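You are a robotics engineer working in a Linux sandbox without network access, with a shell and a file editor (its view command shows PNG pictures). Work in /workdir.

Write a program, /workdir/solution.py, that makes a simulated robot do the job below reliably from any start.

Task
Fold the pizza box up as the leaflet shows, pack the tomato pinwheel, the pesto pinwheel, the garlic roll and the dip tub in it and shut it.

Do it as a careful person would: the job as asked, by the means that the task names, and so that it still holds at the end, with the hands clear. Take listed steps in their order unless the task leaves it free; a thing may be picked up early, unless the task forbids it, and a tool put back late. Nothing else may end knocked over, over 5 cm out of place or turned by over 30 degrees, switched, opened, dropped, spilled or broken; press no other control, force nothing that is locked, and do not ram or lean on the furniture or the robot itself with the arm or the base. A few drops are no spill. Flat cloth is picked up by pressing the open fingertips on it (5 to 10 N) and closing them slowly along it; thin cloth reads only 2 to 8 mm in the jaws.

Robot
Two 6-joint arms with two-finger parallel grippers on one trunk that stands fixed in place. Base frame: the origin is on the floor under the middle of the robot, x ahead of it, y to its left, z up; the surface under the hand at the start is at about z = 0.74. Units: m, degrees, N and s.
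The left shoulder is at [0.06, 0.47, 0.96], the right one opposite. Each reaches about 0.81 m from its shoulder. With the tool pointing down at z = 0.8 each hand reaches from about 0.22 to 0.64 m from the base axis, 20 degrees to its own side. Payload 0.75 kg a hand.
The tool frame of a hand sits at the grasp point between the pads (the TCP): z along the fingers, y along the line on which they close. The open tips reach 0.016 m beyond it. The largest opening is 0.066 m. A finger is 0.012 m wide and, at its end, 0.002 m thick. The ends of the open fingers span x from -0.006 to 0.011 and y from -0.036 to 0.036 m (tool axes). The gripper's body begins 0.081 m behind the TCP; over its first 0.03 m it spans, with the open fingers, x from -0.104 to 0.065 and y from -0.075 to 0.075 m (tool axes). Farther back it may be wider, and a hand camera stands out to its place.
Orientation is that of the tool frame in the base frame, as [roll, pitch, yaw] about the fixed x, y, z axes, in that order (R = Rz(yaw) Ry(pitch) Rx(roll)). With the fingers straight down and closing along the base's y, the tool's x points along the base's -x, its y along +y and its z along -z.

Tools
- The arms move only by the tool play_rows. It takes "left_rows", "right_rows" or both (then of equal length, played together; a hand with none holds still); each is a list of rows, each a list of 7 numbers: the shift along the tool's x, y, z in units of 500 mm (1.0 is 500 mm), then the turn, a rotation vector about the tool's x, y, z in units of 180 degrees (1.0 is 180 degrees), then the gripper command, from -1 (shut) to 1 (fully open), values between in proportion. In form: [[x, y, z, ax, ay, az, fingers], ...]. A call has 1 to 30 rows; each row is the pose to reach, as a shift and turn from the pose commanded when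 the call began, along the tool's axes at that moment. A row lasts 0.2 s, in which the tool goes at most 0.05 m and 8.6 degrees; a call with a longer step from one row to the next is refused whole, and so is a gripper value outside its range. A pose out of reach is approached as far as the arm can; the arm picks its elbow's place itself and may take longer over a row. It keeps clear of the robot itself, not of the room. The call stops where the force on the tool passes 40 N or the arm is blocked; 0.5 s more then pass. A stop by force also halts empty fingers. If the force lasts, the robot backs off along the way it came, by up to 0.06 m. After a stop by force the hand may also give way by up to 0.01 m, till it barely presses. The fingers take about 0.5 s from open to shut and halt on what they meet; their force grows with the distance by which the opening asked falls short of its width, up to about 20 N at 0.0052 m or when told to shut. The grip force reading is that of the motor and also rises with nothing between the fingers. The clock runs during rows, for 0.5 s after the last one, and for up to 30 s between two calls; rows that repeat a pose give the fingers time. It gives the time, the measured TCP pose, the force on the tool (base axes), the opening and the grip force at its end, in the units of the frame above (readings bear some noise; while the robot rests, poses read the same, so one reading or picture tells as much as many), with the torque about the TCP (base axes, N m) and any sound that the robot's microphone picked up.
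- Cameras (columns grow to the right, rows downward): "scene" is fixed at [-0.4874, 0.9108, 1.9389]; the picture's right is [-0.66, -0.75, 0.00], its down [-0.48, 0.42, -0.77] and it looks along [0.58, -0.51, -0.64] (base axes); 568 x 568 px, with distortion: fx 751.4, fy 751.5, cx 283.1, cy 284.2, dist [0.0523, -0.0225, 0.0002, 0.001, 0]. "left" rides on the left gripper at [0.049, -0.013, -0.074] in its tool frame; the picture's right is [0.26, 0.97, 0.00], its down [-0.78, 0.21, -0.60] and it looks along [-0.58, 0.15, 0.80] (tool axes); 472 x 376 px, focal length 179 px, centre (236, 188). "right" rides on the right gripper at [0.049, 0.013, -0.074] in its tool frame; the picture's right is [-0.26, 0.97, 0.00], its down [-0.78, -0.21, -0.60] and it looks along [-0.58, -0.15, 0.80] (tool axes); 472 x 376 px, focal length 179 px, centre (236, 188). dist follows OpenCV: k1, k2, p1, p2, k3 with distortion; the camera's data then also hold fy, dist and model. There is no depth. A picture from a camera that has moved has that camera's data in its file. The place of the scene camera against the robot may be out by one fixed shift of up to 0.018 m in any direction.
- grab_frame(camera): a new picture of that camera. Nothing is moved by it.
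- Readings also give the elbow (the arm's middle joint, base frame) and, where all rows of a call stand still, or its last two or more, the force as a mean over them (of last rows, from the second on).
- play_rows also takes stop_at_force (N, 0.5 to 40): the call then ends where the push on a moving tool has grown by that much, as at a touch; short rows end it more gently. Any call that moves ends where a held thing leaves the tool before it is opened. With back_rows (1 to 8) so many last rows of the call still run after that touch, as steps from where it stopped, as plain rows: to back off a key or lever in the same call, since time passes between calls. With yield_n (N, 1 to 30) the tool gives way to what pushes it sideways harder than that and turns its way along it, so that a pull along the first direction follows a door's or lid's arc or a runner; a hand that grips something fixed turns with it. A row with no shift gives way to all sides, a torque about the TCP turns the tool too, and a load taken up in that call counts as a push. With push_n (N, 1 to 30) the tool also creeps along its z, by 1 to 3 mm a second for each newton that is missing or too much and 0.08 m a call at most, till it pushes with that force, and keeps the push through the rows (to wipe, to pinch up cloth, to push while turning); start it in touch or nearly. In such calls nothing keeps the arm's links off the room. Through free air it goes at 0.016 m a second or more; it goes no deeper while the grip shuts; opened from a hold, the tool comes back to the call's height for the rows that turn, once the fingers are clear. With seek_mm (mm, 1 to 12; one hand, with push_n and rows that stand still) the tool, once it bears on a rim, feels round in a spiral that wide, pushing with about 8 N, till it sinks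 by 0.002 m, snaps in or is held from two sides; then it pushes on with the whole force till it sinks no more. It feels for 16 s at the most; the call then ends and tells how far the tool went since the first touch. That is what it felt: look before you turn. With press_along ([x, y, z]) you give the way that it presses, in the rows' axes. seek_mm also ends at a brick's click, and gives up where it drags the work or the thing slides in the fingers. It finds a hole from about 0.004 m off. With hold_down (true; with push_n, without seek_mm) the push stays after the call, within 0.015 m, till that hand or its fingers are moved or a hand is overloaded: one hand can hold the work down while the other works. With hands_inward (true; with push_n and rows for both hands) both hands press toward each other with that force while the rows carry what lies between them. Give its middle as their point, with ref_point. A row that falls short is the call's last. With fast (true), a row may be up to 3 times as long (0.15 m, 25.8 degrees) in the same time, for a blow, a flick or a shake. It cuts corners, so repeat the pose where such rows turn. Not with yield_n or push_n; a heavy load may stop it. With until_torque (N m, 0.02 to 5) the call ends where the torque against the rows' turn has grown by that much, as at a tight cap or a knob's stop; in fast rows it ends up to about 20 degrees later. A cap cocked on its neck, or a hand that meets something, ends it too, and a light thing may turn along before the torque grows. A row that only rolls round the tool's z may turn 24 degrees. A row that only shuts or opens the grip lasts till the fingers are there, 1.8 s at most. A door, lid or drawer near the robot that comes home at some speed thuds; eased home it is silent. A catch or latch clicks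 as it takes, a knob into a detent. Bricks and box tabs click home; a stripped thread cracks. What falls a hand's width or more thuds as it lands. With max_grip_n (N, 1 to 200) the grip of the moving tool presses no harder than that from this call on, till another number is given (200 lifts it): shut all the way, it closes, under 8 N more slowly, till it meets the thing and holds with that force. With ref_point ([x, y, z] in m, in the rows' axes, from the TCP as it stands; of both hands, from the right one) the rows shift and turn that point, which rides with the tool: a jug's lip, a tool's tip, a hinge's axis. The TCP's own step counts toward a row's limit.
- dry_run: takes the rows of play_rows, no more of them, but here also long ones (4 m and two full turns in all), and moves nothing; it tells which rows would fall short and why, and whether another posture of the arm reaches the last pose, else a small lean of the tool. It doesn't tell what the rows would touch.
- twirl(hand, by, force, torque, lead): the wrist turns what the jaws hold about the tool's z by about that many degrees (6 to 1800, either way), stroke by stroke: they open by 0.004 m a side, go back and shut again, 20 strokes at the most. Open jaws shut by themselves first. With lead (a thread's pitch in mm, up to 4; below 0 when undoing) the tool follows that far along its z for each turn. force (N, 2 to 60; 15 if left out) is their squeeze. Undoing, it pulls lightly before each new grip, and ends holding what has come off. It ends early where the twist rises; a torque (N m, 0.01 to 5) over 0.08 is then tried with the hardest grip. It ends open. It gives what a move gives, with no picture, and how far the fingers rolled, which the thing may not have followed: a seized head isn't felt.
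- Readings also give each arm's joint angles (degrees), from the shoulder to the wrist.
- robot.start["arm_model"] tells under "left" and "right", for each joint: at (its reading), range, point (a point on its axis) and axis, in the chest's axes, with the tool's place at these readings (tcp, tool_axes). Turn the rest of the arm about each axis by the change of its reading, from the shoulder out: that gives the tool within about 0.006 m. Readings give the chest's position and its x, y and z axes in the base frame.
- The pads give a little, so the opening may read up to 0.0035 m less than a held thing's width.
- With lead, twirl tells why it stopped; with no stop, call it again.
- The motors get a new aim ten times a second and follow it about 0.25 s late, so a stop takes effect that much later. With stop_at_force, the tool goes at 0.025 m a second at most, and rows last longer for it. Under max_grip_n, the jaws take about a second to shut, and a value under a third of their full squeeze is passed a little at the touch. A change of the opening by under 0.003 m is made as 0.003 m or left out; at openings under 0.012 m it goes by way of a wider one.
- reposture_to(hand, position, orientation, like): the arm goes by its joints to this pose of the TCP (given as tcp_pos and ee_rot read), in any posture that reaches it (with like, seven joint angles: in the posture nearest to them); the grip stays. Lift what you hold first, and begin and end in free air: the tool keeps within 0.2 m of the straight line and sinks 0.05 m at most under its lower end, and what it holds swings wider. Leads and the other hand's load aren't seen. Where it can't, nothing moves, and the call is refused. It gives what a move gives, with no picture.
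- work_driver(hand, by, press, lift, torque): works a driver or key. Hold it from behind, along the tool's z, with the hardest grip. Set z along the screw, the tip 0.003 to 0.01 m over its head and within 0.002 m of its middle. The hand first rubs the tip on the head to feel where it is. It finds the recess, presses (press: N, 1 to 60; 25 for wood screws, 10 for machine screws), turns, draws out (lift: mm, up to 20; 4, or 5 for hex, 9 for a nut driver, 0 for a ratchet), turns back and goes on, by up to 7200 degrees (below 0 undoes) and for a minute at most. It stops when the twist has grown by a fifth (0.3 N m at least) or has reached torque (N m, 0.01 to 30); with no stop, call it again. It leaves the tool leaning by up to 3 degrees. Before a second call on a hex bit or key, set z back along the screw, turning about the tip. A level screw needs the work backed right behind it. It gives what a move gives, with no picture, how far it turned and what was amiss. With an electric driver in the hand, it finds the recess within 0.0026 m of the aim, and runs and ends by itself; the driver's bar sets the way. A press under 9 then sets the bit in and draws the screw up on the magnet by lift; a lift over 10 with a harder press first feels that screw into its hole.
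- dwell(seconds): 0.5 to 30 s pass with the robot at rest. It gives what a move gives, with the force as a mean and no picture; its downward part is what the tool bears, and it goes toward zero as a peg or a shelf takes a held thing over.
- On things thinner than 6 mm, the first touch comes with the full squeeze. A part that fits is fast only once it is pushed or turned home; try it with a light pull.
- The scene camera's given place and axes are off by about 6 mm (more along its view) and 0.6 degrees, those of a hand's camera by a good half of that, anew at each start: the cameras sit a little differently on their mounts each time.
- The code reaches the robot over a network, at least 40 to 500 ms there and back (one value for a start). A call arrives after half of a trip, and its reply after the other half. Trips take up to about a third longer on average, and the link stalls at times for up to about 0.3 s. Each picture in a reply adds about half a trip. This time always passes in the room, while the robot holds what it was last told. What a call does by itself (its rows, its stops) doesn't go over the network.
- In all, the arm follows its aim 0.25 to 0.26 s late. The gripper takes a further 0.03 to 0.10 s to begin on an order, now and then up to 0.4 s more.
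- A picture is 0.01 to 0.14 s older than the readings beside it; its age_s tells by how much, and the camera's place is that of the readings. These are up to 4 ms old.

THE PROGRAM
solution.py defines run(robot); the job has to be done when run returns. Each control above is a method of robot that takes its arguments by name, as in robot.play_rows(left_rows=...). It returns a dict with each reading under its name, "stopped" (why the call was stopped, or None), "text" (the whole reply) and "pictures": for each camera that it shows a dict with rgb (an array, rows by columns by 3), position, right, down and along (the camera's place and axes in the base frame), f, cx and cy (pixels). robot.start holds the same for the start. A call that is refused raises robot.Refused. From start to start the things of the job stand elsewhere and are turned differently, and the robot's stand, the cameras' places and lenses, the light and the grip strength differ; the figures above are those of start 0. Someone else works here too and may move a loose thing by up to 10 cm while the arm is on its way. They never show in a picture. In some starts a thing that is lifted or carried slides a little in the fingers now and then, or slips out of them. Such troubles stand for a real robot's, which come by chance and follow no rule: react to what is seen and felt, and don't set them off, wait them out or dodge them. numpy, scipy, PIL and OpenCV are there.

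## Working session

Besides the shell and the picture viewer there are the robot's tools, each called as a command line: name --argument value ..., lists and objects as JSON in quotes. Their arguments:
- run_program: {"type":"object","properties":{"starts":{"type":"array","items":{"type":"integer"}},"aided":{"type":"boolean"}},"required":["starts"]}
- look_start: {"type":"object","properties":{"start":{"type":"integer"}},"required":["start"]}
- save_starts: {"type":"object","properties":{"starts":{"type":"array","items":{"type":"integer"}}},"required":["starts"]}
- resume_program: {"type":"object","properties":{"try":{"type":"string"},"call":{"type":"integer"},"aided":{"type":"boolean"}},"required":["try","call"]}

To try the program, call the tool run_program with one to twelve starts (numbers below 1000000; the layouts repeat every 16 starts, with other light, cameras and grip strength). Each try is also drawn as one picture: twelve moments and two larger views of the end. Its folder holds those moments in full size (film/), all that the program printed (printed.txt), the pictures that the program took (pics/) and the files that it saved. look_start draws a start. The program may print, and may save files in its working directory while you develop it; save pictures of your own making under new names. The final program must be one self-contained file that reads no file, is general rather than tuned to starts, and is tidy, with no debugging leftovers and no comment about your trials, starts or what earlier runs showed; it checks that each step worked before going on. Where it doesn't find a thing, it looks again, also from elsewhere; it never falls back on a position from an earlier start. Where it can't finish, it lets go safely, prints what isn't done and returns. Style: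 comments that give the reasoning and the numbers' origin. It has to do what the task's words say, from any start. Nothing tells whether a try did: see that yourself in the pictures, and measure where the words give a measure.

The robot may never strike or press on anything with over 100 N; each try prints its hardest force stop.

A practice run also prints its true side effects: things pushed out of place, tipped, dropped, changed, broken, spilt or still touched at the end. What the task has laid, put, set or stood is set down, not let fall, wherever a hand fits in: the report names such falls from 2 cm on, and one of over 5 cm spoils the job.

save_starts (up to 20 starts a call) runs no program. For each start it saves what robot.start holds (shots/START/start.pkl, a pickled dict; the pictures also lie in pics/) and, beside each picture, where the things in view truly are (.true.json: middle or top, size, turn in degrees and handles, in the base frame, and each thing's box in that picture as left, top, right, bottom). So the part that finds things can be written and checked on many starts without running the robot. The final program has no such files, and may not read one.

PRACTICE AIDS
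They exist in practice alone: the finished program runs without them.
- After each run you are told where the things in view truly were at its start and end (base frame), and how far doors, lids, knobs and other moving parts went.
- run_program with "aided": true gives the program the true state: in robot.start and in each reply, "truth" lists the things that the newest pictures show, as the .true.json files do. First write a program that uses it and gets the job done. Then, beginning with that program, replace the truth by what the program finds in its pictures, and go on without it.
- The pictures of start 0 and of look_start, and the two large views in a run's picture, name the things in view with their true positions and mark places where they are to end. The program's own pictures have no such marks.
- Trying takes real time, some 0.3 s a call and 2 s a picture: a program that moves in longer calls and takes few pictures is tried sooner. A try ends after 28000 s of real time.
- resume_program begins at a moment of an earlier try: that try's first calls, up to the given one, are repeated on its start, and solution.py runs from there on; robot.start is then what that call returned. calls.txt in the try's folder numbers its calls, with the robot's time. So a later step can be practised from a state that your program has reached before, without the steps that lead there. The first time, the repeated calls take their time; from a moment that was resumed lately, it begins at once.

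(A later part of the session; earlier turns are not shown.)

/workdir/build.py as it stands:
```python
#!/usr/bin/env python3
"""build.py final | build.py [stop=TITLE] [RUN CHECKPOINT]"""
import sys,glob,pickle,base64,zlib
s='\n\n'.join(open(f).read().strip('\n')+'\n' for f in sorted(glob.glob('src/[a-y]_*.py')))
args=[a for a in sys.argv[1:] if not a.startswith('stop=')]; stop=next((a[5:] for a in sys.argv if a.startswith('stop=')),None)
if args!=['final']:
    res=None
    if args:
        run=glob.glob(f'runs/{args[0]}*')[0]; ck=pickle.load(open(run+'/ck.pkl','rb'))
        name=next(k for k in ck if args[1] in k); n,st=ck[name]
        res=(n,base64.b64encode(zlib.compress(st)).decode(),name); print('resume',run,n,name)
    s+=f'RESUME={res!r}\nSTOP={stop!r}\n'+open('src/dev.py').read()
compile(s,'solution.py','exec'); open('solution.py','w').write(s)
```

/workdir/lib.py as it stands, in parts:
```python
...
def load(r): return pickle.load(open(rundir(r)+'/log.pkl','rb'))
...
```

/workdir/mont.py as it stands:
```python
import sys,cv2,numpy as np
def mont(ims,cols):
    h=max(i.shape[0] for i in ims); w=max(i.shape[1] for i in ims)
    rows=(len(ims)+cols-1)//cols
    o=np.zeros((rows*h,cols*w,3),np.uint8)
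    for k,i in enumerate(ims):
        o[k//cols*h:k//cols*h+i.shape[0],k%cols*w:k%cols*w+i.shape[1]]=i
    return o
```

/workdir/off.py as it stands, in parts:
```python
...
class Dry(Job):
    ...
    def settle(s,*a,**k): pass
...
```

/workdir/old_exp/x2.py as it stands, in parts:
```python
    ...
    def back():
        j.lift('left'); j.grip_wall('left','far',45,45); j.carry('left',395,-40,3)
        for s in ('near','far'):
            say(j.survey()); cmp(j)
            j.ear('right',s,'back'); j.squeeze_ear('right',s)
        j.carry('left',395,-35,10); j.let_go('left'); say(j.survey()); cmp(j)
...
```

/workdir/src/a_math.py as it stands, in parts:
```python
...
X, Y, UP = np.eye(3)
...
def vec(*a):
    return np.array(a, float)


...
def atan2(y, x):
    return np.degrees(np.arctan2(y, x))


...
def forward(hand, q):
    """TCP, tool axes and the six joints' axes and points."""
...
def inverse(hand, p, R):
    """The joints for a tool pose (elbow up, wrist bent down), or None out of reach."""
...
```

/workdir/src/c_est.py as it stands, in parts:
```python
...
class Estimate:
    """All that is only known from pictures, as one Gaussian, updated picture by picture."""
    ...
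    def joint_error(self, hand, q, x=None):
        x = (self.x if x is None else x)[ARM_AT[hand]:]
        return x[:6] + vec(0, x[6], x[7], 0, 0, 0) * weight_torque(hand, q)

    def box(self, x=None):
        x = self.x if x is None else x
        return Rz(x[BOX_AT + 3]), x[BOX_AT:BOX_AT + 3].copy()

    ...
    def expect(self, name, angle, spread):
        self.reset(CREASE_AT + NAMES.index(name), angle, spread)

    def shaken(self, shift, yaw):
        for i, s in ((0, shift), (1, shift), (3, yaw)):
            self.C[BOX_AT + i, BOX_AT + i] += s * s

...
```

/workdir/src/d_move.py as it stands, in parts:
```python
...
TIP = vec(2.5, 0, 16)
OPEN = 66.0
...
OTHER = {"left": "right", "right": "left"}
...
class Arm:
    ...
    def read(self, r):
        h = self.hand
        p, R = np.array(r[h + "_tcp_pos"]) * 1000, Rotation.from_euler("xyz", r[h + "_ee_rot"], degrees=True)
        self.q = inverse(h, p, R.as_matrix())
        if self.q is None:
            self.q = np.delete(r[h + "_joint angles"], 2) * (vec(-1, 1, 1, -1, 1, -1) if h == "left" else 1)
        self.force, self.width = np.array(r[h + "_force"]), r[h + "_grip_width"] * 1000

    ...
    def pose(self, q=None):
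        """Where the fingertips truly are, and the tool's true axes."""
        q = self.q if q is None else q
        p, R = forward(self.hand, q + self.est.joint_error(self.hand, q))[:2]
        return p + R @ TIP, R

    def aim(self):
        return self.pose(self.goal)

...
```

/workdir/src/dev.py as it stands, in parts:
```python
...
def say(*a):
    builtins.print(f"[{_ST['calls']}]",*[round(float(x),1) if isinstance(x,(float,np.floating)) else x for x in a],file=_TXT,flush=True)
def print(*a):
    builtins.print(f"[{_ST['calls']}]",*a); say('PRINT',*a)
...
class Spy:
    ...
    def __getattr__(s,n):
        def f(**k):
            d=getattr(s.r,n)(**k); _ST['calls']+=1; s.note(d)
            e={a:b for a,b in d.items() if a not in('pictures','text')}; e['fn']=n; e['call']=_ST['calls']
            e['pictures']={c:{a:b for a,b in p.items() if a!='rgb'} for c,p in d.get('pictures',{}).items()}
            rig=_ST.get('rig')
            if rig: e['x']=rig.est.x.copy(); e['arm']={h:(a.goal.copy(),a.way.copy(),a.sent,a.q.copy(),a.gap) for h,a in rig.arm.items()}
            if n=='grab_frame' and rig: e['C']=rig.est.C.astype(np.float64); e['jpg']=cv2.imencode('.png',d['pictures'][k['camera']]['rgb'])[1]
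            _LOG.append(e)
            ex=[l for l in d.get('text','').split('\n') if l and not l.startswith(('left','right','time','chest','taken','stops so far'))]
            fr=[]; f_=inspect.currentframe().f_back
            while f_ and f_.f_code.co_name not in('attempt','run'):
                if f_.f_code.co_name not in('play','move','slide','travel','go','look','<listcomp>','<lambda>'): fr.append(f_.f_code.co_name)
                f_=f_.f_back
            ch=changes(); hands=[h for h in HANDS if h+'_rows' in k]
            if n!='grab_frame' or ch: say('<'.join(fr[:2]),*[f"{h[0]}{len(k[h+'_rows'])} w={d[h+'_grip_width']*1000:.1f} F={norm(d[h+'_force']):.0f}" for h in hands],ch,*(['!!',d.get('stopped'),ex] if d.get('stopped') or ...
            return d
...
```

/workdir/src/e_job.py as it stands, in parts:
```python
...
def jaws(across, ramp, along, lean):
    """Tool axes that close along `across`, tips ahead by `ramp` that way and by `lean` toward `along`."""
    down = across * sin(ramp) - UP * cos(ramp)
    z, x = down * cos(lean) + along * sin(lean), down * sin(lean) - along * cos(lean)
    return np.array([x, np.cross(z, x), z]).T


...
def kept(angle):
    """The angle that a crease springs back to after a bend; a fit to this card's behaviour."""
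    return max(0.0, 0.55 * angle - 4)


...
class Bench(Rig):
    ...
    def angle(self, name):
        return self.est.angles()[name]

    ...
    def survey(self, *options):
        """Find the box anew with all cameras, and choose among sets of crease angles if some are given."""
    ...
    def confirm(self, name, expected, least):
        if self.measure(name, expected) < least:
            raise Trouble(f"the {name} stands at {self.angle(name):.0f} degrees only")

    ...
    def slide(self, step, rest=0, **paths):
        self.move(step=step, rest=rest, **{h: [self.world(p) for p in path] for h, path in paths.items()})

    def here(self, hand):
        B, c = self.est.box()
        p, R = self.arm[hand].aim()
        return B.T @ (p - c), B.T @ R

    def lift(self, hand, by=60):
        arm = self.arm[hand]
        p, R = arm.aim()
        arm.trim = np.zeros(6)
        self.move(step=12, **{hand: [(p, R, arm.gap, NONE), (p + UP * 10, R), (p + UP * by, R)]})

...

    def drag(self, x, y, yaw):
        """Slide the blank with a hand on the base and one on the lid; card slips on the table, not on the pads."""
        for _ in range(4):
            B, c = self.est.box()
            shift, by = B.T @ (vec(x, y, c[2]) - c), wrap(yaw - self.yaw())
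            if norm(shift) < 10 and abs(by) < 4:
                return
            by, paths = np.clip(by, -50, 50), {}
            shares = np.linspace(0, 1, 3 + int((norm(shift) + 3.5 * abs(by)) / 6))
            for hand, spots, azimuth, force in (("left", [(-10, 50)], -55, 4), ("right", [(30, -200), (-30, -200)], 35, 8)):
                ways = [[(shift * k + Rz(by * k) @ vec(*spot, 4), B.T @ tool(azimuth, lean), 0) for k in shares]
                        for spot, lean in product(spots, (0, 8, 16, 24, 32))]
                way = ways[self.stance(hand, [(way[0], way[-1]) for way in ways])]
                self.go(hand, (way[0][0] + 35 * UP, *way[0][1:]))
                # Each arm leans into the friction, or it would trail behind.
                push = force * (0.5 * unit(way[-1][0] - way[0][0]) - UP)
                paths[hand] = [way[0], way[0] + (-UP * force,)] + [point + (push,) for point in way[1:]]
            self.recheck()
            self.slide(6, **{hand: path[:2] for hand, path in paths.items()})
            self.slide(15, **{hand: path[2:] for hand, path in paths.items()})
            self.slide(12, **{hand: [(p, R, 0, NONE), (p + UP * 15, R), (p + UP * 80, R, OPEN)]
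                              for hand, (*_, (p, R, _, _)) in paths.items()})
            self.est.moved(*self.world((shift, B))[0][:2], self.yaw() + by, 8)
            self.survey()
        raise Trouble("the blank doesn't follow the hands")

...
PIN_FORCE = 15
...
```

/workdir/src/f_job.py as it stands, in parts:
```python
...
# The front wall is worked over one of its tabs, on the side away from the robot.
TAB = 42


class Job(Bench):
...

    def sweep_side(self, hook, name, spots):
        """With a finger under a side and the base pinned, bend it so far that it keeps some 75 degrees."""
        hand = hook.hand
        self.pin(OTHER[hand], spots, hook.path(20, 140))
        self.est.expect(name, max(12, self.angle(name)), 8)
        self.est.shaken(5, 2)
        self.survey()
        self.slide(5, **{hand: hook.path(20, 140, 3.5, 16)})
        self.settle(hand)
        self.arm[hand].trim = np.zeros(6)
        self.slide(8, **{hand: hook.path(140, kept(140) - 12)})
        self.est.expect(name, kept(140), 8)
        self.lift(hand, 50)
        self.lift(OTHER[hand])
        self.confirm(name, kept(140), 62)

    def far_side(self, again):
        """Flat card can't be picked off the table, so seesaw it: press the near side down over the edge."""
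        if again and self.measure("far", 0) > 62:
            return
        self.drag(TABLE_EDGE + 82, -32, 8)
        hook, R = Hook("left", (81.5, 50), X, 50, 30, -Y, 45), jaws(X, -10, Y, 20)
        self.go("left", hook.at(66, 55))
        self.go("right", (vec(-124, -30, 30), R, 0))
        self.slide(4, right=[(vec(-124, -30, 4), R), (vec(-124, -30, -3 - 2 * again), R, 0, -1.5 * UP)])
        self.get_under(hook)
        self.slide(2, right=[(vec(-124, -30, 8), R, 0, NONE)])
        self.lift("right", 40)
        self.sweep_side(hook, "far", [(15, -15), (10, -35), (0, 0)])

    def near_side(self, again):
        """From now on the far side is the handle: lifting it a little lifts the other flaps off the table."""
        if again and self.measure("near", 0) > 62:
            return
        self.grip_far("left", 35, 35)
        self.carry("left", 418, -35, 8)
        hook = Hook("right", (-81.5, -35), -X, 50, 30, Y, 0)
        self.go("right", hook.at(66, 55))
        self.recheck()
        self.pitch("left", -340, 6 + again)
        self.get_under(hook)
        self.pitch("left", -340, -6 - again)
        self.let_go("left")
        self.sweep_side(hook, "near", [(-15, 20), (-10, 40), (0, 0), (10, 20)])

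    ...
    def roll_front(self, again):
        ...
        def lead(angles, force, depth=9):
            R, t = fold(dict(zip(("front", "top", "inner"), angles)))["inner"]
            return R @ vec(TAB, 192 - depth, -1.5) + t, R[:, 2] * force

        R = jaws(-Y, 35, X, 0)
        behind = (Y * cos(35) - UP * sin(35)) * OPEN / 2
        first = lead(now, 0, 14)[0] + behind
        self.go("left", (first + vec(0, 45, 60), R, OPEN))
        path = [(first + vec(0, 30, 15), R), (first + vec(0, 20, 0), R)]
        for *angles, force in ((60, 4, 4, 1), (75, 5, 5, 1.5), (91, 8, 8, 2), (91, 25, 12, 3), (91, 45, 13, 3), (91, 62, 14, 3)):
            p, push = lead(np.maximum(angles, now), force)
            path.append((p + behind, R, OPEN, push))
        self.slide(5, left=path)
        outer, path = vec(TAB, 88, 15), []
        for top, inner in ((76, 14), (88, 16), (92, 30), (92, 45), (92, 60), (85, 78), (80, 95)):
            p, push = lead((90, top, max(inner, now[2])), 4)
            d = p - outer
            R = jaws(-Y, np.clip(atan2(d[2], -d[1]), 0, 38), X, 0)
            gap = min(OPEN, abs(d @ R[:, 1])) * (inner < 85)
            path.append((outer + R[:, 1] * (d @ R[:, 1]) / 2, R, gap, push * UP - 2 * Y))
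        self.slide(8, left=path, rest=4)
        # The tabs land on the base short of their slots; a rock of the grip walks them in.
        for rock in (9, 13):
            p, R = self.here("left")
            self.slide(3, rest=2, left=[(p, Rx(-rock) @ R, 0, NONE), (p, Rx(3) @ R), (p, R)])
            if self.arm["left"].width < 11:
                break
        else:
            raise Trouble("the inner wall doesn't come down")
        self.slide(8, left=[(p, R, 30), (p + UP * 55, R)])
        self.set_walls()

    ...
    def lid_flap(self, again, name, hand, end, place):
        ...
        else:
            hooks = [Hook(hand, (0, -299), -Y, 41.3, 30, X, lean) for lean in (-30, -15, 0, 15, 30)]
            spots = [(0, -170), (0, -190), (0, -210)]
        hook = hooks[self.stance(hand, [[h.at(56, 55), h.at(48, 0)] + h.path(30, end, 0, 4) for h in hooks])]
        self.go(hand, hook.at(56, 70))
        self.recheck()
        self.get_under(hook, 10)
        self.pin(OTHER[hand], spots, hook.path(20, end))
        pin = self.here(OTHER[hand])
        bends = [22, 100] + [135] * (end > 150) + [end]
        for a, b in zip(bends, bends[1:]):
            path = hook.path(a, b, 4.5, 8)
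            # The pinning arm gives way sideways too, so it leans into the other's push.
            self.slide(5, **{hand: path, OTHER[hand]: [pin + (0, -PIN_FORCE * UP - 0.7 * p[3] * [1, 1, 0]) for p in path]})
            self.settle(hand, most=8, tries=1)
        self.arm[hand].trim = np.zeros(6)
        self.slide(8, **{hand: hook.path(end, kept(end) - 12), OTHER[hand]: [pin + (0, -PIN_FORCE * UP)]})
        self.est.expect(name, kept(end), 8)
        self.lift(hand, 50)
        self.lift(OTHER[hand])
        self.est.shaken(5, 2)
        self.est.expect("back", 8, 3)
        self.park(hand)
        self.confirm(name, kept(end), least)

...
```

```bash
cd /workdir; awk -F'[][]' '$2<=214' runs/043*/log.txt | grep -v -E '^\[[0-9]+\] (find_blank|park|anchor)' | cut -c1-260
```

```text
[1] withdraw<withdraw l1 w=66.0 F=1 pizza=[477,-7,741,22] tomat=[357,265,764,0] pesto=[417,329,764,0] garli=[477,265,767,0] dipt=[535,330,767,0]
[2] withdraw<withdraw r1 w=66.0 F=3 
[45]    found est [477.9 -10.4  22.2] err [ 0.9 -3.4  0.2]  [-0.2  0.1 -0.6 -0.5  0.1  5.   0.  -0.  -9.1  3.6  2.5 -0.2 -0.  -0.1  1.1  0.3 -0.  -4.1 -0.   2.9 -0.  -0.   0.6 -1.6  1.5  0.  -0.1 -0.2  1.7 -7.7  3.  -0.1 -0.3 -0.1]
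[45] == done finding the blank t 92.7 
[46] drag<far_side l25 w=0.0 F=12 
[47] drag<far_side r21 w=0.0 F=11 
[50]    survey est [477.6 -10.3  22.2] err [ 0.6 -3.3  0.2]  0.5s
[51] drag<far_side l9 w=0.0 F=17 r9 w=0.0 F=17 
[52] drag<far_side l30 w=0.0 F=10 r30 w=0.0 F=10 pizza=[376,-29,742,11]
[53] drag<far_side l1 w=0.0 F=10 r1 w=0.0 F=10 pizza=[372,-30,741,11]
[54] drag<far_side l10 w=65.7 F=5 r10 w=66.0 F=6 
[57]    survey est [373.3 -32.9  10.6] err [ 0.3 -3.9 -0.4]  0.7s
[58] drag<far_side l5 w=0.0 F=13 
[59] drag<far_side r8 w=0.0 F=9 
[62]    survey est [373.2 -32.8  10.6] err [ 0.2 -3.8 -0.4]  0.7s
[63] drag<far_side l9 w=0.0 F=11 r9 w=0.0 F=11 
[64] drag<far_side l7 w=0.0 F=13 r7 w=0.0 F=10 pizza=[352,-29,742,8]
[65] drag<far_side l10 w=66.0 F=5 r10 w=66.0 F=5 
[68]    survey est [352.8 -32.3   8.6] err [ 0.8 -3.3  0.6]  0.6s
[69] far_side l11 w=66.0 F=4 
[70] far_side r10 w=0.0 F=4 
[71] far_side r10 w=0.0 F=8 pizza=[349,-29,762,9]
[72] get_under<far_side l11 w=66.0 F=11 near=-5
[73] far_side r7 w=0.0 F=9 pizza=[345,-31,747,8] near=-1
[74] lift<far_side r5 w=0.0 F=6 
[75] pin<sweep_side r6 w=0.0 F=9 
[76] pin<sweep_side r10 w=0.0 F=18 pizza=[345,-31,742,8] far=16
[79]    survey est [346.1 -33.9   8.3] err [ 1.1 -2.9  0.3]  0.7s
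[80] sweep_side<far_side l30 w=66.0 F=11 far=130
[81] sweep_side<far_side l2 w=66.0 F=10 far=135
[82] settle<sweep_side l2 w=66.0 F=11 ffe=-4 fbe=-4
[83] settle<sweep_side l2 w=66.0 F=12 ffe=-8 far=139 fbe=-8
[84] settle<sweep_side l2 w=66.0 F=11 ffe=-11 fbe=-11
[85] sweep_side<far_side l8 w=66.0 F=9 ffe=-0 far=78 fbe=-1
[86] lift<sweep_side l6 w=66.0 F=5 
[87] lift<sweep_side r9 w=0.0 F=6 
[90]    survey est [346.4 -34.1   8.4] err [ 3.4 -3.1 -0.6]  0.9s
[90] == done the far side t 169.3 far=78
[91] pinch<grip_far l4 w=38.0 F=10 
[94]    survey est [346.5 -34.3   8.4] err [ 3.5 -3.3 -0.6]  0.6s
[95] pinch<grip_far l12 w=2.0 F=7 
[96] carry<near_side l12 w=1.8 F=14 pizza=[418,-30,742,8]
[97] near_side r14 w=66.0 F=9 
[100]    survey est [419.6 -34.4   8.3] err [ 0.6 -4.4  0.3]  0.6s
[101] pitch<near_side l11 w=1.8 F=17 pizza=[419,-32,771,8] far=74
[102] get_under<near_side r11 w=66.0 F=9 
[103] pitch<near_side l11 w=1.8 F=3 pizza=[421,-30,748,9] far=82
[104] let_go<near_side l10 w=25.7 F=5 pizza=[425,-28,746,9] far=78
[105] pin<sweep_side l10 w=0.0 F=11 
[106] pin<sweep_side l9 w=0.0 F=17 pizza=[426,-29,741,8] near=12
[109]    survey est [426.9 -32.9   8.3] err [ 0.9 -3.9  0.3]  0.8s
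[110] sweep_side<near_side r30 w=66.0 F=12 near=127
[111] sweep_side<near_side r2 w=66.0 F=12 near=135
[112] settle<sweep_side r2 w=66.0 F=15 nfe=-6 near=138 nbe=-6
[113] sweep_side<near_side r8 w=66.0 F=11 nfe=-1 near=73 nbe=-1
[114] lift<sweep_side r6 w=66.0 F=5 
[115] lift<sweep_side l9 w=0.0 F=4 
[118]    survey est [426.8 -32.4   8.4] err [ 0.8 -4.4 -0.6]  1.0s
[118] == done the near side t 217.3 far=78 near=73
[119] pinch<grip_far l14 w=38.0 F=3 
[122]    survey est [426.8 -32.3   8.5] err [ 0.8 -4.3 -0.5]  0.7s
[123] pinch<grip_far l12 w=1.8 F=6 
[124] carry<back_ear l6 w=1.8 F=2 pizza=[397,-35,742,4]
[125] upright<back_ear l5 w=1.8 F=13 far=85
[128]    survey est [396.  -39.4   3.6] err [ 1.  -3.4 -0.4]  0.7s
[129] turn_ear<back_ear r30 w=34.1 F=10 
[130] turn_ear<back_ear r14 w=34.1 F=9 
[131] turn_ear<back_ear r11 w=2.0 F=3 pizza=[391,-37,743,3] near=86
[132] turn_ear<back_ear r30 w=1.8 F=8 nbe=151
[133] turn_ear<back_ear r2 w=1.8 F=6 nbe=154
[134] turn_ear<back_ear r18 w=29.8 F=5 near=73 nbe=82
[135] squeeze_ear<back_ear r20 w=49.8 F=8 
[136] squeeze_ear<back_ear r20 w=6.1 F=12 pizza=[396,-31,744,2] near=88 nbe=172
[137] squeeze_ear<back_ear r12 w=49.8 F=9 pizza=[396,-35,745,4] near=72 nbe=93
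[137] == done the near back ear t 269.9 far=84 near=72 nbe=93
[140]    survey est [396.6 -39.1   3.6] err [ 0.6 -4.1 -0.4]  0.6s
[141] turn_ear<back_ear r21 w=33.8 F=5 
[142] turn_ear<back_ear r11 w=1.8 F=6 
[143] turn_ear<back_ear r30 w=2.3 F=21 pizza=[397,-29,746,1] far=81 fbe=141
[144] turn_ear<back_ear r2 w=3.0 F=23 
[145] turn_ear<back_ear r18 w=29.8 F=5 pizza=[396,-36,747,3] fbe=77
[146] squeeze_ear<back_ear r17 w=49.8 F=13 
[147] squeeze_ear<back_ear r19 w=5.5 F=15 pizza=[397,-32,746,2] far=83 fbe=172
[148] squeeze_ear<back_ear r11 w=49.5 F=5 fbe=93
[149] carry<back_ear l4 w=1.8 F=12 pizza=[393,-32,743,9]
[150] let_go<back_ear l10 w=26.4 F=4 far=78
[151] == done the far back ear t 312.6 far=78 fbe=93 near=72 nbe=93
[152] pinch<grip_far r5 w=38.5 F=14 
[155]    survey est [394.4 -35.8   9.3] err [ 1.4 -3.8  0.3] far=83/78 0.8s
[156] pinch<grip_far r12 w=2.0 F=7 far=82
[157] carry<front_ear r2 w=1.8 F=13 
[158] upright<front_ear r2 w=1.8 F=14 far=85
[161]    survey est [393.2 -36.   10.5] err [ 1.2 -4.  -0.5]  0.6s
[162] turn_ear<front_ear l20 w=34.1 F=9 
[163] turn_ear<front_ear l11 w=2.0 F=6 near=86
[164] turn_ear<front_ear l30 w=2.0 F=5 nfe=145
[165] turn_ear<front_ear l2 w=2.6 F=3 
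[166] turn_ear<front_ear l18 w=29.6 F=5 nfe=79 near=73
[166] == done the near front ear t 342.8 far=84 fbe=93 near=73 nfe=79 nbe=93
[169]    survey est [393.6 -36.1  10.5] err [ 0.6 -2.1 -0.5]  0.6s
[170] turn_ear<front_ear l15 w=33.7 F=4 
[171] turn_ear<front_ear l11 w=2.0 F=13 
[172] turn_ear<front_ear l30 w=2.3 F=15 pizza=[394,-36,745,12] ffe=143
[173] turn_ear<front_ear l2 w=2.9 F=5 far=82
[174] turn_ear<front_ear l18 w=29.8 F=5 pizza=[395,-32,745,10] ffe=78
[174] == done the far front ear t 363.3 far=83 ffe=78 fbe=93 near=73 nfe=79 nbe=93
[175] carry<raise_front r13 w=1.8 F=13 pizza=[410,-114,744,14]
[176] upright<raise_front r3 w=1.8 F=12 far=88
[177] raise_front l18 w=65.8 F=9 
[180]    survey est [ 411.9 -117.9   14.9] err [ 2.9 -1.9 -0.1] far=93/88 ffe=83/78 0.6s
[181] pitch<raise_front r8 w=1.8 F=13 pizza=[409,-118,764,15] far=84
[182] get_under<raise_front l11 w=65.8 F=8 
[183] pitch<raise_front r8 w=2.0 F=20 pizza=[408,-120,741,15] front=6 top=3 far=88
[184] raise_front l30 w=65.9 F=12 nfe=87 front=83 top=8 inner=7 ffe=89
[185] raise_front l1 w=65.9 F=14 front=86
[186] raise_front l25 w=65.8 F=9 nfe=79 front=41 top=1 inner=1 ffe=84
[189]    survey est [ 411.3 -118.3   15. ] err [ 1.3 -0.3  0. ] far=92/88 1.0s
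[190] lift<raise_front l6 w=65.8 F=5 
[190] == done raising the front wall t 396.7 front=41 far=88 ffe=84 fbe=93 near=71 nfe=79 nbe=93
[191] carry<roll_front r8 w=1.8 F=12 pizza=[383,-83,744,15]
[192] upright<roll_front r3 w=1.8 F=6 
[195]    survey est [383.2 -87.7  14.8] err [ 1.2 -2.7 -0.2]  0.8s
[196] roll_front l5 w=65.8 F=8 
[197] roll_front l30 w=65.7 F=9 nfe=82 near=70 front=72 ffe=88
[198] roll_front l20 w=65.8 F=14 nfe=114 near=77 front=91 top=61 inner=13
[199] roll_front l18 w=24.6 F=6 pizza=[385,-90,741,15] nfe=102 near=92 top=8 inner=118 ffe=92
[200] roll_front l18 w=9.5 F=14 nfe=90 top=31 inner=132
[201] roll_front l9 w=30.4 F=5 pizza=[380,-85,742,15] nfe=79 near=74 front=52 inner=70 ffe=87
[201] == done rolling the front wall t 425.4 front=52 top=32 inner=70 far=90 ffe=87 fbe=93 near=74 nfe=79 nbe=93
[202] lock_front l13 w=0.0 F=18 
[203] lock_front l13 w=0.0 F=29 nfe=91 front=60 top=25 inner=80
[204] lift<lock_front l7 w=0.0 F=5 nfe=79 front=52 inner=72
[205] lock_front l2 w=0.0 F=16 top=28
[206] lock_front l13 w=0.0 F=28 nfe=90 front=55 inner=78
[207] lift<lock_front l7 w=0.0 F=5 nfe=79 front=50 inner=72
[208] lock_front l3 w=0.0 F=15 front=47
[209] lock_front l13 w=0.0 F=32 nfe=88 front=52 inner=78
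[210] lift<lock_front l7 w=0.0 F=5 nfe=79 front=48 inner=72
[211] lock_front l2 w=0.0 F=17 
[212] lock_front l13 w=0.0 F=32 nfe=88 front=50 inner=77
[213] lift<lock_front l7 w=0.0 F=4 nfe=79 front=48 inner=72
[213] PRINT locking the tabs: the tabs haven't clicked
[214] withdraw<withdraw l12 w=20.0 F=17 
```

```bash
cd /workdir; ls runs/043*/pics | wc -l; ls runs/043*/pics | sed -n 1,12p; ls runs/043*/film; grep -n -E 'over|pinched|raised|rocked|down|front' runs/035*/log.txt | cut -c1-250 | head -40; python3 - <<'EOF'
from lib import *
L=load('043')
for e in L:
    if 195<e['call']<203:
        est=Estimate(); est.x=e['x']; B,c=est.box()
        q=inverse('left',np.array(e['left_tcp_pos'])*1000,Rotation.from_euler('xyz',e['left_ee_rot'],degrees=True).as_matrix())
        def tip(q): p,R=forward('left',q+est.joint_error('left',q))[:2]; return B.T@(p+R@TIP-c),B.T@R[:,2]*100
        print(e['call'],*tip(q),'goal',tip(e['arm']['left'][0])[0],e['left_grip_width'],e['left_grip_force'],list(e['pictures']),e.get('heard'))
EOF
```

```text
198
000_left.json
000_left.png
000_right.json
000_right.png
000_scene.json
000_scene.png
008_scene.json
008_scene.png
009_left.json
009_left.png
010_right.json
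010_right.png
00_0s.png
01_39s.png
02_93s.png
03_130s.png
04_172s.png
05_217s.png
06_314s.png
07_394s.png
08_447s.png
09_524s.png
10_606s.png
11_660s.png
6:[131] near=86 near front ear=-1 box [390. -30. 741.] 8.0 tilt 0
8:[133] near=87 near front ear=156 box [389. -30. 742.] 8.0 tilt 1
10:[137]    est [392.8 -30.6   8.1] err [ 3.8 -0.6  0.1] far=75/74 far back ear=91/88 near=74/78 near front ear=82/82 near back ear=93/93
13:[139] far=76 far front ear=1 box [390. -30. 741.] 8.0 tilt 0
15:[141] far=75 far front ear=153 box [387. -30. 742.] 10.0 tilt 0
17:[147]    est [ 410.4 -121.3   14.9] err [ 1.4 -0.3 -0.1] far=75/75 far front ear=82/80 far back ear=91/85 near=74/78 near front ear=82/82 near back ear=93/93
20:[152]    est [ 410.3 -121.6   15. ] err [ 3.3  0.4 -0. ] far=90/89 far front ear=82/80 far back ear=91/85 near=74/77 near front ear=82/82 near back ear=93/93
21:[153] rocked back=2 far=85 far front ear=80 far back ear=85 near=77 near front ear=82 near back ear=93 box [ 408. -123.  762.] 15.0 tilt 6
22:[154] under back=2 far=85 far front ear=80 far back ear=85 near=77 near front ear=82 near back ear=93 box [ 407. -123.  762.] 15.0 tilt 6
23:[156] down front=7 top=4 inner=3 far=90 far front ear=80 far back ear=85 near=77 near front ear=82 near back ear=93 box [ 408. -122.  741.] 15.0 tilt 0
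25:[157] raised left tip [ 43.  138.5  69.5] off [1.  0.  0.1] F [-0.1  0.5 -7.1] w 66.1 rows 12
26:[157] front=26 top=10 inner=8 box [ 408. -122.  741.] 15.0 tilt 0
27:[158] raised left tip [ 43.3 100.4 103.4] off [ 1.3 -0.6  0.5] F [-3.8 10.5 -0.4] w 66.1 rows 11
28:[158] front=57 top=8 inner=7 box [ 408. -122.  741.] 15.0 tilt 0
29:[159] raised left tip [ 42.6  54.3 112.4] off [ 0.6  0.2 -0.2] F [-5.1 11.6  1.2] w 66.1 rows 10
30:[159] front=88 top=7 inner=6 box [ 408. -122.  741.] 15.0 tilt 0
32:[163]    est [ 410.4 -121.5   15. ] err [1.4 0.5 0. ] front=41/41 far=90/89 far front ear=82/86 far back ear=91/85 near=74/76 near front ear=82/82 near back ear=93/93
35:[169]    est [383.4 -86.4  15.1] err [2.4 0.6 0.1] front=41/40 far=90/90 far front ear=82/86 far back ear=91/85 near=74/76 near front ear=82/82 near back ear=93/93
36:[172] over left tip [42.3 68.8 47.2] off [ 0.3  0.2 -0.3] F [-4.3  7.8  5.8] w 66.1 rows 7
37:[172] front=91 top=60 inner=14 far=90 far front ear=90 far back ear=85 near=81 near front ear=106 near back ear=93 box [381. -87. 741.] 15.0 tilt 0
38:[172] == checkpoint over call 172 t 367.4
39:[173] pinched left tip [43.6 76.3 25.1] off [ 1.6 -4.2 10.1] F [  5.2 -11.8  -1.9] w 18.2 rows 18
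40:[173] front=89 top=90 inner=72 back=2 far=90 far front ear=90 far back ear=85 near=89 near front ear=90 near back ear=93 box [383. -88. 744.] 16.0 tilt 2
41:[178] front=90 top=79 inner=100 far=90 far front ear=90 far back ear=85 near=89 near front ear=90 near back ear=93 box [382. -88. 742.] 15.0 tilt 0
44:[185]    est [421.4 -28.3  -0.5] err [ 2.4 -0.3 -0.5] front=89/90 top=80/79 inner=99/100 far=87/90 far front ear=90/90 far back ear=91/85 near=89/89 near front ear=90/90 near back ear=93/93
48:[193]    est [439.7  54.8  -3.4] err [ 3.7 -2.2 -0.4] front=89/90 top=80/80 inner=99/100 far=87/89 far front ear=90/90 far back ear=91/85 near=89/89 near front ear=90/90 near back ear=93/93
49:[194] rocked back=-0(old) lid=-1 flap=0 box [437.  58. 754.] -3.0 tilt 6
56:[203]    est [437.5  57.4  -3.2] err [ 1.5 -0.6 -0.2] front=89/90 top=80/79 inner=99/100 back=7/8 far=87/89 far front ear=90/90 far back ear=91/85 near=89/89 near front ear=90/90 near back ear=93/93
66:[216] front=90(old) top=79 inner=100(old) back=6 lid=-1 flap=1 far=89 far front ear=90(old) far back ear=85 far wing=1 near=89 near front ear=90(old) near back ear=93 near wing=94 box [438.  60. 741.] -2.0 tilt 0
69:[220]    est [440.7  58.9  -2.5] err [ 2.7 -1.1 -0.5] front=89/90 top=80/79 inner=99/100 back=5/6 far=87/89 far front ear=90/90 far back ear=91/85 near=89/89 near front ear=90/90 near back ear=93/93 near wing=91/94
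73:[229]    est [425.8  55.9 -11.7] err [ 1.8 -0.1  0.3] front=89/90 top=80/79 inner=99/100 back=5/6 far=87/89 far front ear=90/90 far back ear=90/85 near=89/89 near front ear=90/90 near back ear=93/93 near wing=91/94
83:[242] front=90(old) top=79(old) inner=100 back=6 lid=-1 flap=1 far=89 far front ear=90(old) far back ear=85 far wing=95 near=89 near front ear=90(old) near back ear=93 near wing=94 box [423.  58. 741.] -13.0 tilt 0
87:[246]    est [425.1  57.2 -13.3] err [ 2.1 -0.8 -0.3] front=89/90 top=80/79 inner=99/100 back=6/6 far=87/89 far front ear=90/90 far back ear=90/85 far wing=90/95 near=89/89 near front ear=90/90 near back ear=93/93 near wing=96/94
97:[257] front=90(old) top=79 inner=100 back=6 lid=-1 flap=95 far=89 far front ear=90(old) far back ear=85 far wing=95 near=89 near front ear=90(old) near back ear=93 near wing=94 box [423.  59. 741.] -13.0 tilt 0
196 [ 41.8 228.3 102.6] [ -0.1 -57.7 -81.7] goal [ 42.  228.7 101.3] 0.0658 0.1 [] None
197 [ 42.3 142.5  73.9] [  0.1 -57.3 -82. ] goal [42.  68.6 47.6] 0.0657 0.1 [] None
198 [41.8 69.1 47.6] [  0.1 -57.3 -81.9] goal [42.  68.6 47.6] 0.0658 0.1 [] None
199 [43.4 69.3 42.3] [  1.6  -5.7 -99.8] goal [42.  80.6 15. ] 0.0246 33.1 [] None
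200 [44.5 75.1 42.6] [  1.2  -3.4 -99.9] goal [42.  80.6 15. ] 0.0095 32.7 [] None
201 [42.2 80.  71.3] [  -0.2   -0.8 -100. ] goal [42.  80.6 70. ] 0.0304 0.0 [] None
202 [-0.7 79.8 72.7] [ 25.5   7.  -96.4] goal [-0. 80. 72.] 0.0 23.3 [] None
```

```bash
cd /workdir; export OMP_NUM_THREADS=1; python3 - <<'EOF'
s=open('src/e_job.py').read()
s=s.replace('''    def drag(self, x, y, yaw):''','''    def crease(self, hook, name, end, force):
        """With a finger under a flap and the card pinned, bend the flap over to `end` and let it come back."""
        hand, other = hook.hand, OTHER[hook.hand]
        pin, bends = self.here(other), [22, 100] + [135] * (end > 150) + [end]
        for a, b in zip(bends, bends[1:]):
            path = hook.path(a, b, force)
            # The pinning arm gives way sideways too, so it leans into the other's push.
            self.slide(5, **{hand: path, other: [pin + (0, -PIN_FORCE * UP - 0.7 * p[3] * [1, 1, 0]) for p in path]})
            self.settle(hand, most=8, tries=1 + (b == end))
        self.arm[hand].trim = np.zeros(6)
        self.slide(8, **{hand: hook.path(end, kept(end) - 12), other: [pin + (0, -PIN_FORCE * UP)]})
        self.est.expect(name, kept(end), 8)
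        self.lift(hand, 50)
        self.lift(other)
        self.est.shaken(5, 2)

    def drag(self, x, y, yaw):''')
open('src/e_job.py','w').write(s)
s=open('src/f_job.py').read()
a=s.index('    def sweep_side'); b=s.index('    def far_side')
s=s[:a]+'''    def sweep_side(self, hook, name, spots):
        """Bend a side so far that it stays nearly upright; else its ear would stand above the front wall."""
        self.pin(OTHER[hook.hand], spots, hook.path(20, SIDE_BEND))
        self.est.expect(name, max(12, self.angle(name)), 8)
        self.est.shaken(5, 2)
        self.survey()
        self.crease(hook, name, SIDE_BEND, 4.5)
        self.confirm(name, kept(SIDE_BEND), 62)

'''+s[b:]
s=s.replace("TAB = 42\n","TAB = 42\nSIDE_BEND = 165\n")
s=s.replace('[(15, -15), (10, -35), (0, 0)]','product((10, -10, -30), (-15, -35, -55))').replace('[(-15, 20), (-10, 40), (0, 0), (10, 20)]','product((-10, 10, 30), (5, 25, 45))')
a=s.index('        pin = self.here(OTHER[hand])\n        bends'); b=s.index('        self.est.expect("back", 8, 3)')
s=s[:a]+'        self.crease(hook, name, end, 4.5)\n'+s[b:]
open('src/f_job.py','w').write(s)
EOF
python3 off.py | head -22; python3 build.py 'stop=near side' 043 'finding'
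```

```text
the far side
   r far_side<<module> 10 [ 56  33 111  39  34 -72] arm 153 stand=-2
   r far_side<<module> 7 [ 56  31 111  38  35 -71] arm 138 stand=-2
   r lift<far_side 5 [ 56  26 110  33  40 -65] arm 141 stand=4
the near side
   r get_under<near_side 11 [ 66  34 106 -50  34   9] arm 121 stand=3
the near back ear
   l upright<back_ear 2 [-36  53  71 -58  44  89] arm 112 body-box=10
the far back ear
   l carry<back_ear 4 [-37  48  81 -65  36  91] arm 100 body-box=7
the near front ear
   l turn_ear<front_ear 23 [ -60   27   99    0   45 -160] arm 175 q5=160
   l turn_ear<front_ear 11 [ -60   31   99    0   41 -160] arm 177 q5=160
   l turn_ear<front_ear 32 [-62  53  57   2  77  -7] arm 40 q5=160
the far front ear
   l turn_ear<front_ear 32 [ -47   66   31   -3   85 -123] arm 25 q2=31
   l turn_ear<front_ear 18 [-47  52  50  -3  79 -60] arm 34 q2=33
raising the front wall
   r carry<raise_front 13 [  22   53   68   49   66 -104] arm 35 body-box=10
rolling the front wall
   l roll_front<<module> 50 [-48  41  87 -38  25 -33] arm 82 food=1 body-box=-10
   l roll_front<<module> 18 [-53  61  44   0  74 -68] arm 56 body-box=-19
resume runs/043_start16 45 finding the blank
```

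resume_program --try "043_start16" --call 45 --aided true

```text
start 16: the program ran to its end; ended at 229 s after 78 calls; force stops 0; side effects: none; picture: runs/044_start16/film.png
truly, at the start (base frame, m): pizza box middle [0.477, -0.007, 0.741], turned -158.0 degrees; tomato pinwheel middle [0.357, 0.265, 0.764], turned -60.0 degrees; pizza box inside top [0.478, -0.008, 0.743], turned -158.0 degrees; pesto pinwheel middle [0.417, 0.329, 0.764], turned 70.0 degrees; garlic roll middle [0.477, 0.265, 0.767], turned -90.0 degrees; dip tub middle [0.535, 0.33, 0.767], turned -90.0 degrees; pizza box right front ear middle [0.336, 0.057, 0.741], turned to -0.0 degrees (shut 90.0, open 0.0); pizza box right side middle [0.379, -0.047, 0.741], turned to 0.0 degrees (shut 90.0, open 0.0); pizza box front wall middle [0.435, 0.097, 0.741], turned to -0.0 degrees (shut 90.0, open 0.0); pizza box wall top middle [0.424, 0.123, 0.741], turned to -0.0 degrees (shut 90.0, open 0.0); serving board middle [0.445, 0.297, 0.746], turned -90.0 degrees; pizza box inner wall middle [0.414, 0.149, 0.741], turned to 0.0 degrees (shut 90.0, open 0.0); pizza box right back ear middle [0.421, -0.15, 0.741], turned to 0.0 degrees (shut 90.0, open 0.0); pizza box back wall middle [0.52, -0.11, 0.741], turned to -0.0 degrees (shut 90.0, open 0.0); pizza box left front ear middle [0.534, 0.138, 0.741], turned to -0.0 degrees (shut 90.0, open 0.0); pizza box left side middle [0.576, 0.033, 0.741], turned to 0.0 degrees (shut 90.0, open 0.0)
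truly, at the end (base frame, m): pizza box middle [0.427, -0.028, 0.741], turned -170.0 degrees; tomato pinwheel middle [0.357, 0.265, 0.764], turned -60.0 degrees; pizza box inside top [0.427, -0.029, 0.743], turned -170.0 degrees; pesto pinwheel middle [0.417, 0.329, 0.764], turned 70.0 degrees; garlic roll middle [0.477, 0.265, 0.767], turned -90.0 degrees; dip tub middle [0.535, 0.33, 0.767], turned -90.0 degrees; pizza box left side middle [0.512, -0.013, 0.766], turned to 79.2 degrees (shut 90.0, open 0.0); pizza box right side middle [0.346, -0.042, 0.767], turned to 88.3 degrees (shut 90.0, open 0.0); pizza box front wall middle [0.408, 0.082, 0.742], turned to 0.1 degrees (shut 90.0, open 0.0); pizza box left front ear middle [0.494, 0.098, 0.766], turned to -2.1 degrees (shut 90.0, open 0.0); pizza box right back ear middle [0.346, -0.148, 0.766], turned to -38.8 degrees (shut 90.0, open 0.0); pizza box wall top middle [0.403, 0.11, 0.742], turned to -0.0 degrees (shut 90.0, open 0.0); pizza box inner wall middle [0.399, 0.138, 0.742], turned to -0.0 degrees (shut 90.0, open 0.0); pizza box right front ear middle [0.31, 0.06, 0.766], turned to -38.8 degrees (shut 90.0, open 0.0); pizza box back wall middle [0.446, -0.138, 0.742], turned to 0.1 degrees (shut 90.0, open 0.0); pizza box left back ear middle [0.531, -0.123, 0.766], turned to -2.1 degrees (shut 90.0, open 0.0)
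truly, parts that move: pizza box right front ear turns from 90 (shut) to 0 (open) degrees: -0 at the start, -77.8 to -0 on the way, -38.8 at the end; pizza box right side turns from 90 (shut) to 0 (open) degrees: 0 at the start, -4.3 to 160.9 on the way, 88.3 at the end; pizza box front wall turns from 90 (shut) to 0 (open) degrees: -0 at the start, -0 to 0.4 on the way, 0.1 at the end; pizza box wall top turns from 90 (shut) to 0 (open) degrees: -0 at the start, -0 to -0 on the way, -0 at the end; pizza box inner wall turns from 90 (shut) to 0 (open) degrees: 0 at the start, 0 to 0 on the way, -0 at the end; pizza box right back ear turns from 90 (shut) to 0 (open) degrees: 0 at the start, -77.8 to 3.3 on the way, -38.8 at the end; pizza box back wall turns from 90 (shut) to 0 (open) degrees: -0 at the start, -0.7 to 3.3 on the way, 0.1 at the end; pizza box left front ear turns from 90 (shut) to 0 (open) degrees: -0 at the start, -14.3 to 0.1 on the way, -2.1 at the end
```

```bash
cd /workdir; grep -E 'crease|settle|done|PRINT|pin|lift' runs/044*/log.txt | cut -c1-200
```

```text
[74] lift<far_side r5 w=0.0 F=6 
[75] pin<sweep_side r4 w=0.0 F=8 
[76] pin<sweep_side r10 w=0.0 F=18 nbe=3 back=3 far=10
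[80] crease<sweep_side l16 w=66.0 F=11 r16 w=0.0 F=23 pizza=[342,-28,741,11] back=0 far=94
[81] settle<crease l2 w=66.0 F=12 
[82] crease<sweep_side l9 w=66.0 F=8 r9 w=0.0 F=23 far=128
[83] settle<crease l2 w=66.0 F=7 far=133
[84] crease<sweep_side l9 w=66.0 F=17 r9 w=0.0 F=20 ffe=-11 far=140 fbe=-11
[85] settle<crease l2 w=66.0 F=19 ffe=-14 fbe=-14
[86] crease<sweep_side l15 w=66.0 F=9 r15 w=0.0 F=19 ffe=-2 far=79 fbe=-2
[87] lift<crease l6 w=66.0 F=4 
[88] lift<crease r9 w=0.0 F=5 
[91] == done the far side t 171.8 far=79 ffe=-2 fbe=-2
[92] pinch<grip_far l4 w=38.0 F=10 
[96] pinch<grip_far l12 w=1.8 F=7 
[106] pin<sweep_side l24 w=0.0 F=3 
[107] pin<sweep_side l10 w=0.0 F=20 pizza=[425,-30,741,9] near=12
[111] crease<sweep_side l17 w=0.0 F=19 r17 w=66.0 F=13 near=99
[112] settle<crease r2 w=66.0 F=10 
[113] crease<sweep_side l9 w=0.0 F=17 r9 w=66.0 F=11 nbe=0 near=132
[114] settle<crease r2 w=66.0 F=13 
[115] crease<sweep_side l9 w=0.0 F=21 r9 w=66.0 F=31 nbe=-31 near=148 nfe=-31
[116] settle<crease r2 w=66.0 F=30 nbe=-76 near=161 nfe=-76
[117] settle<crease r2 w=66.0 F=32 
[118] crease<sweep_side l15 w=0.0 F=19 r15 w=66.0 F=10 nbe=-39 near=88 nfe=-39
[119] lift<crease r6 w=66.0 F=7 
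[120] lift<crease l9 w=0.0 F=5 
[123] == done the near side t 228.5 far=79 ffe=-2 fbe=-2 near=88 nfe=-39 nbe=-39
```

```bash
cd /workdir; export OMP_NUM_THREADS=1; python3 - <<'EOF'
s=open('src/f_job.py').read()
s=s.replace("SIDE_BEND = 165","SIDE_BEND = 145")
a=s.index('        self.slide(5, left=path)\n        outer, path'); b=s.index('        # The tabs land on the base')
s=s[:a]+'''        self.slide(5, left=path)

        def fold_in(top, inner):
            (p, push), outer = lead((90, top, inner), 4), vec(TAB, 88, 15)
            d = p - outer
            R = jaws(-Y, np.clip(atan2(d[2], -d[1]), 0, 38), X, 0)
            gap = min(OPEN, abs(d @ R[:, 1])) * (inner < 85)
            return outer + R[:, 1] * (d @ R[:, 1]) / 2, R, gap, push * UP - 2 * Y

        for part in (((76, 14), (88, 16)), ((92, 30),), ((88, 16),), ((70, 14),), ((88, 16), (92, 30)), ((92, 45),), ((92, 60),)):
            self.slide(8, left=[fold_in(*a) for a in part], rest=1)
            say(self.here('left')[0], self.est.box()[0].T @ (self.arm['left'].pose()[0] - self.arm['left'].aim()[0]))
        self.slide(8, left=[fold_in(85, 78), fold_in(80, 95)], rest=4)
        say(self.here('left')[0], self.est.box()[0].T @ (self.arm['left'].pose()[0] - self.arm['left'].aim()[0]))
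'''+s[b:]
open('src/f_job.py','w').write(s)
s=open('src/dev.py').read()
s=s.replace("['!!',d.get('stopped'),ex] if d.get('stopped') or ex else []))","['!!',d.get('stopped'),ex] if d.get('stopped') or ex else []),d.get('heard') or '')")
open('src/dev.py','w').write(s)
EOF
python3 build.py 'stop=rolling' 043 'raising'
```

```text
resume runs/043_start16 190 raising the front wall
```

resume_program --try "043_start16" --call 190 --aided true

```text
start 16: the program ran to its end; ended at 579 s after 92 calls; force stops 0; side effects: pizza box front is still touched; pizza box inner is still touched; pizza box left side is still touched; picture: runs/045_start16/film.png
truly, at the start (base frame, m): pizza box middle [0.477, -0.007, 0.741], turned -158.0 degrees; tomato pinwheel middle [0.357, 0.265, 0.764], turned -60.0 degrees; pizza box inside top [0.478, -0.008, 0.743], turned -158.0 degrees; pesto pinwheel middle [0.417, 0.329, 0.764], turned 70.0 degrees; garlic roll middle [0.477, 0.265, 0.767], turned -90.0 degrees; dip tub middle [0.535, 0.33, 0.767], turned -90.0 degrees; pizza box right front ear middle [0.336, 0.057, 0.741], turned to -0.0 degrees (shut 90.0, open 0.0); pizza box right side middle [0.379, -0.047, 0.741], turned to 0.0 degrees (shut 90.0, open 0.0); pizza box front wall middle [0.435, 0.097, 0.741], turned to -0.0 degrees (shut 90.0, open 0.0); pizza box wall top middle [0.424, 0.123, 0.741], turned to -0.0 degrees (shut 90.0, open 0.0); serving board middle [0.445, 0.297, 0.746], turned -90.0 degrees; pizza box inner wall middle [0.414, 0.149, 0.741], turned to 0.0 degrees (shut 90.0, open 0.0); pizza box right back ear middle [0.421, -0.15, 0.741], turned to 0.0 degrees (shut 90.0, open 0.0); pizza box back wall middle [0.52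, -0.11, 0.741], turned to -0.0 degrees (shut 90.0, open 0.0); pizza box left front ear middle [0.534, 0.138, 0.741], turned to -0.0 degrees (shut 90.0, open 0.0); pizza box left side middle [0.576, 0.033, 0.741], turned to 0.0 degrees (shut 90.0, open 0.0)
truly, at the end (base frame, m): pizza box middle [0.386, -0.088, 0.741], turned -165.0 degrees; tomato pinwheel middle [0.357, 0.265, 0.764], turned -60.0 degrees; pizza box inside top [0.386, -0.09, 0.743], turned -165.0 degrees; pesto pinwheel middle [0.417, 0.329, 0.764], turned 70.0 degrees; garlic roll middle [0.477, 0.265, 0.767], turned -90.0 degrees; dip tub middle [0.535, 0.33, 0.767], turned -90.0 degrees; pizza box left front ear middle [0.414, 0.006, 0.766], turned to 89.5 degrees (shut 90.0, open 0.0); pizza box left side middle [0.464, -0.067, 0.767], turned to 90.5 degrees (shut 90.0, open 0.0); pizza box inner wall middle [0.369, -0.029, 0.786], turned to 62.4 degrees (shut 90.0, open 0.0); pizza box wall top middle [0.363, -0.005, 0.794], turned to 54.3 degrees (shut 90.0, open 0.0); pizza box front wall middle [0.362, -0.004, 0.767], turned to 87.0 degrees (shut 90.0, open 0.0); pizza box left back ear middle [0.459, -0.154, 0.766], turned to 90.2 degrees (shut 90.0, open 0.0); pizza box right front ear middle [0.315, -0.031, 0.765], turned to 106.9 degrees (shut 90.0, open 0.0); pizza box back wall middle [0.415, -0.196, 0.742], turned to 0.1 degrees (shut 90.0, open 0.0); pizza box right side middle [0.308, -0.11, 0.767], turned to 92.1 degrees (shut 90.0, open 0.0); pizza box left lid wing middle [0.538, -0.276, 0.742], turned to 0.2 degrees (shut 90.0, open 0.0)
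truly, parts that move: pizza box right front ear turns from 90 (shut) to 0 (open) degrees: -0 at the start, -5.8 to 147.3 on the way, 106.9 at the end; pizza box right side turns from 90 (shut) to 0 (open) degrees: 0 at the start, -4.8 to 137.7 on the way, 92.1 at the end; pizza box front wall turns from 90 (shut) to 0 (open) degrees: -0 at the start, -0 to 91.3 on the way, 87 at the end; pizza box wall top turns from 90 (shut) to 0 (open) degrees: -0 at the start, -0 to 97.8 on the way, 54.3 at the end; pizza box inner wall turns from 90 (shut) to 0 (open) degrees: 0 at the start, 0 to 62.5 on the way, 62.4 at the end; pizza box right back ear turns from 90 (shut) to 0 (open) degrees: 0 at the start, -5.8 to 172 on the way, 92.5 at the end; pizza box back wall turns from 90 (shut) to 0 (open) degrees: -0 at the start, -0.8 to 1.6 on the way, 0.1 at the end; pizza box left front ear turns from 90 (shut) to 0 (open) degrees: -0 at the start, -11.1 to 144.6 on the way, 89.5 at the end
[205] rolling the front wall: stopped in row 3 (left hand): the held thing left the tool; the commanded pose is now the measured one
[232] rolling the front wall: stopped in row 6 (left hand): the held thing left the tool; the commanded pose is now the measured one
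[255] rolling the front wall: stopped in row 4 (left hand): the held thing left the tool; the commanded pose is now the measured one
[282] rolling the front wall: stopped in row 6 (left hand): the held thing left the tool; the commanded pose is now the measured one
```

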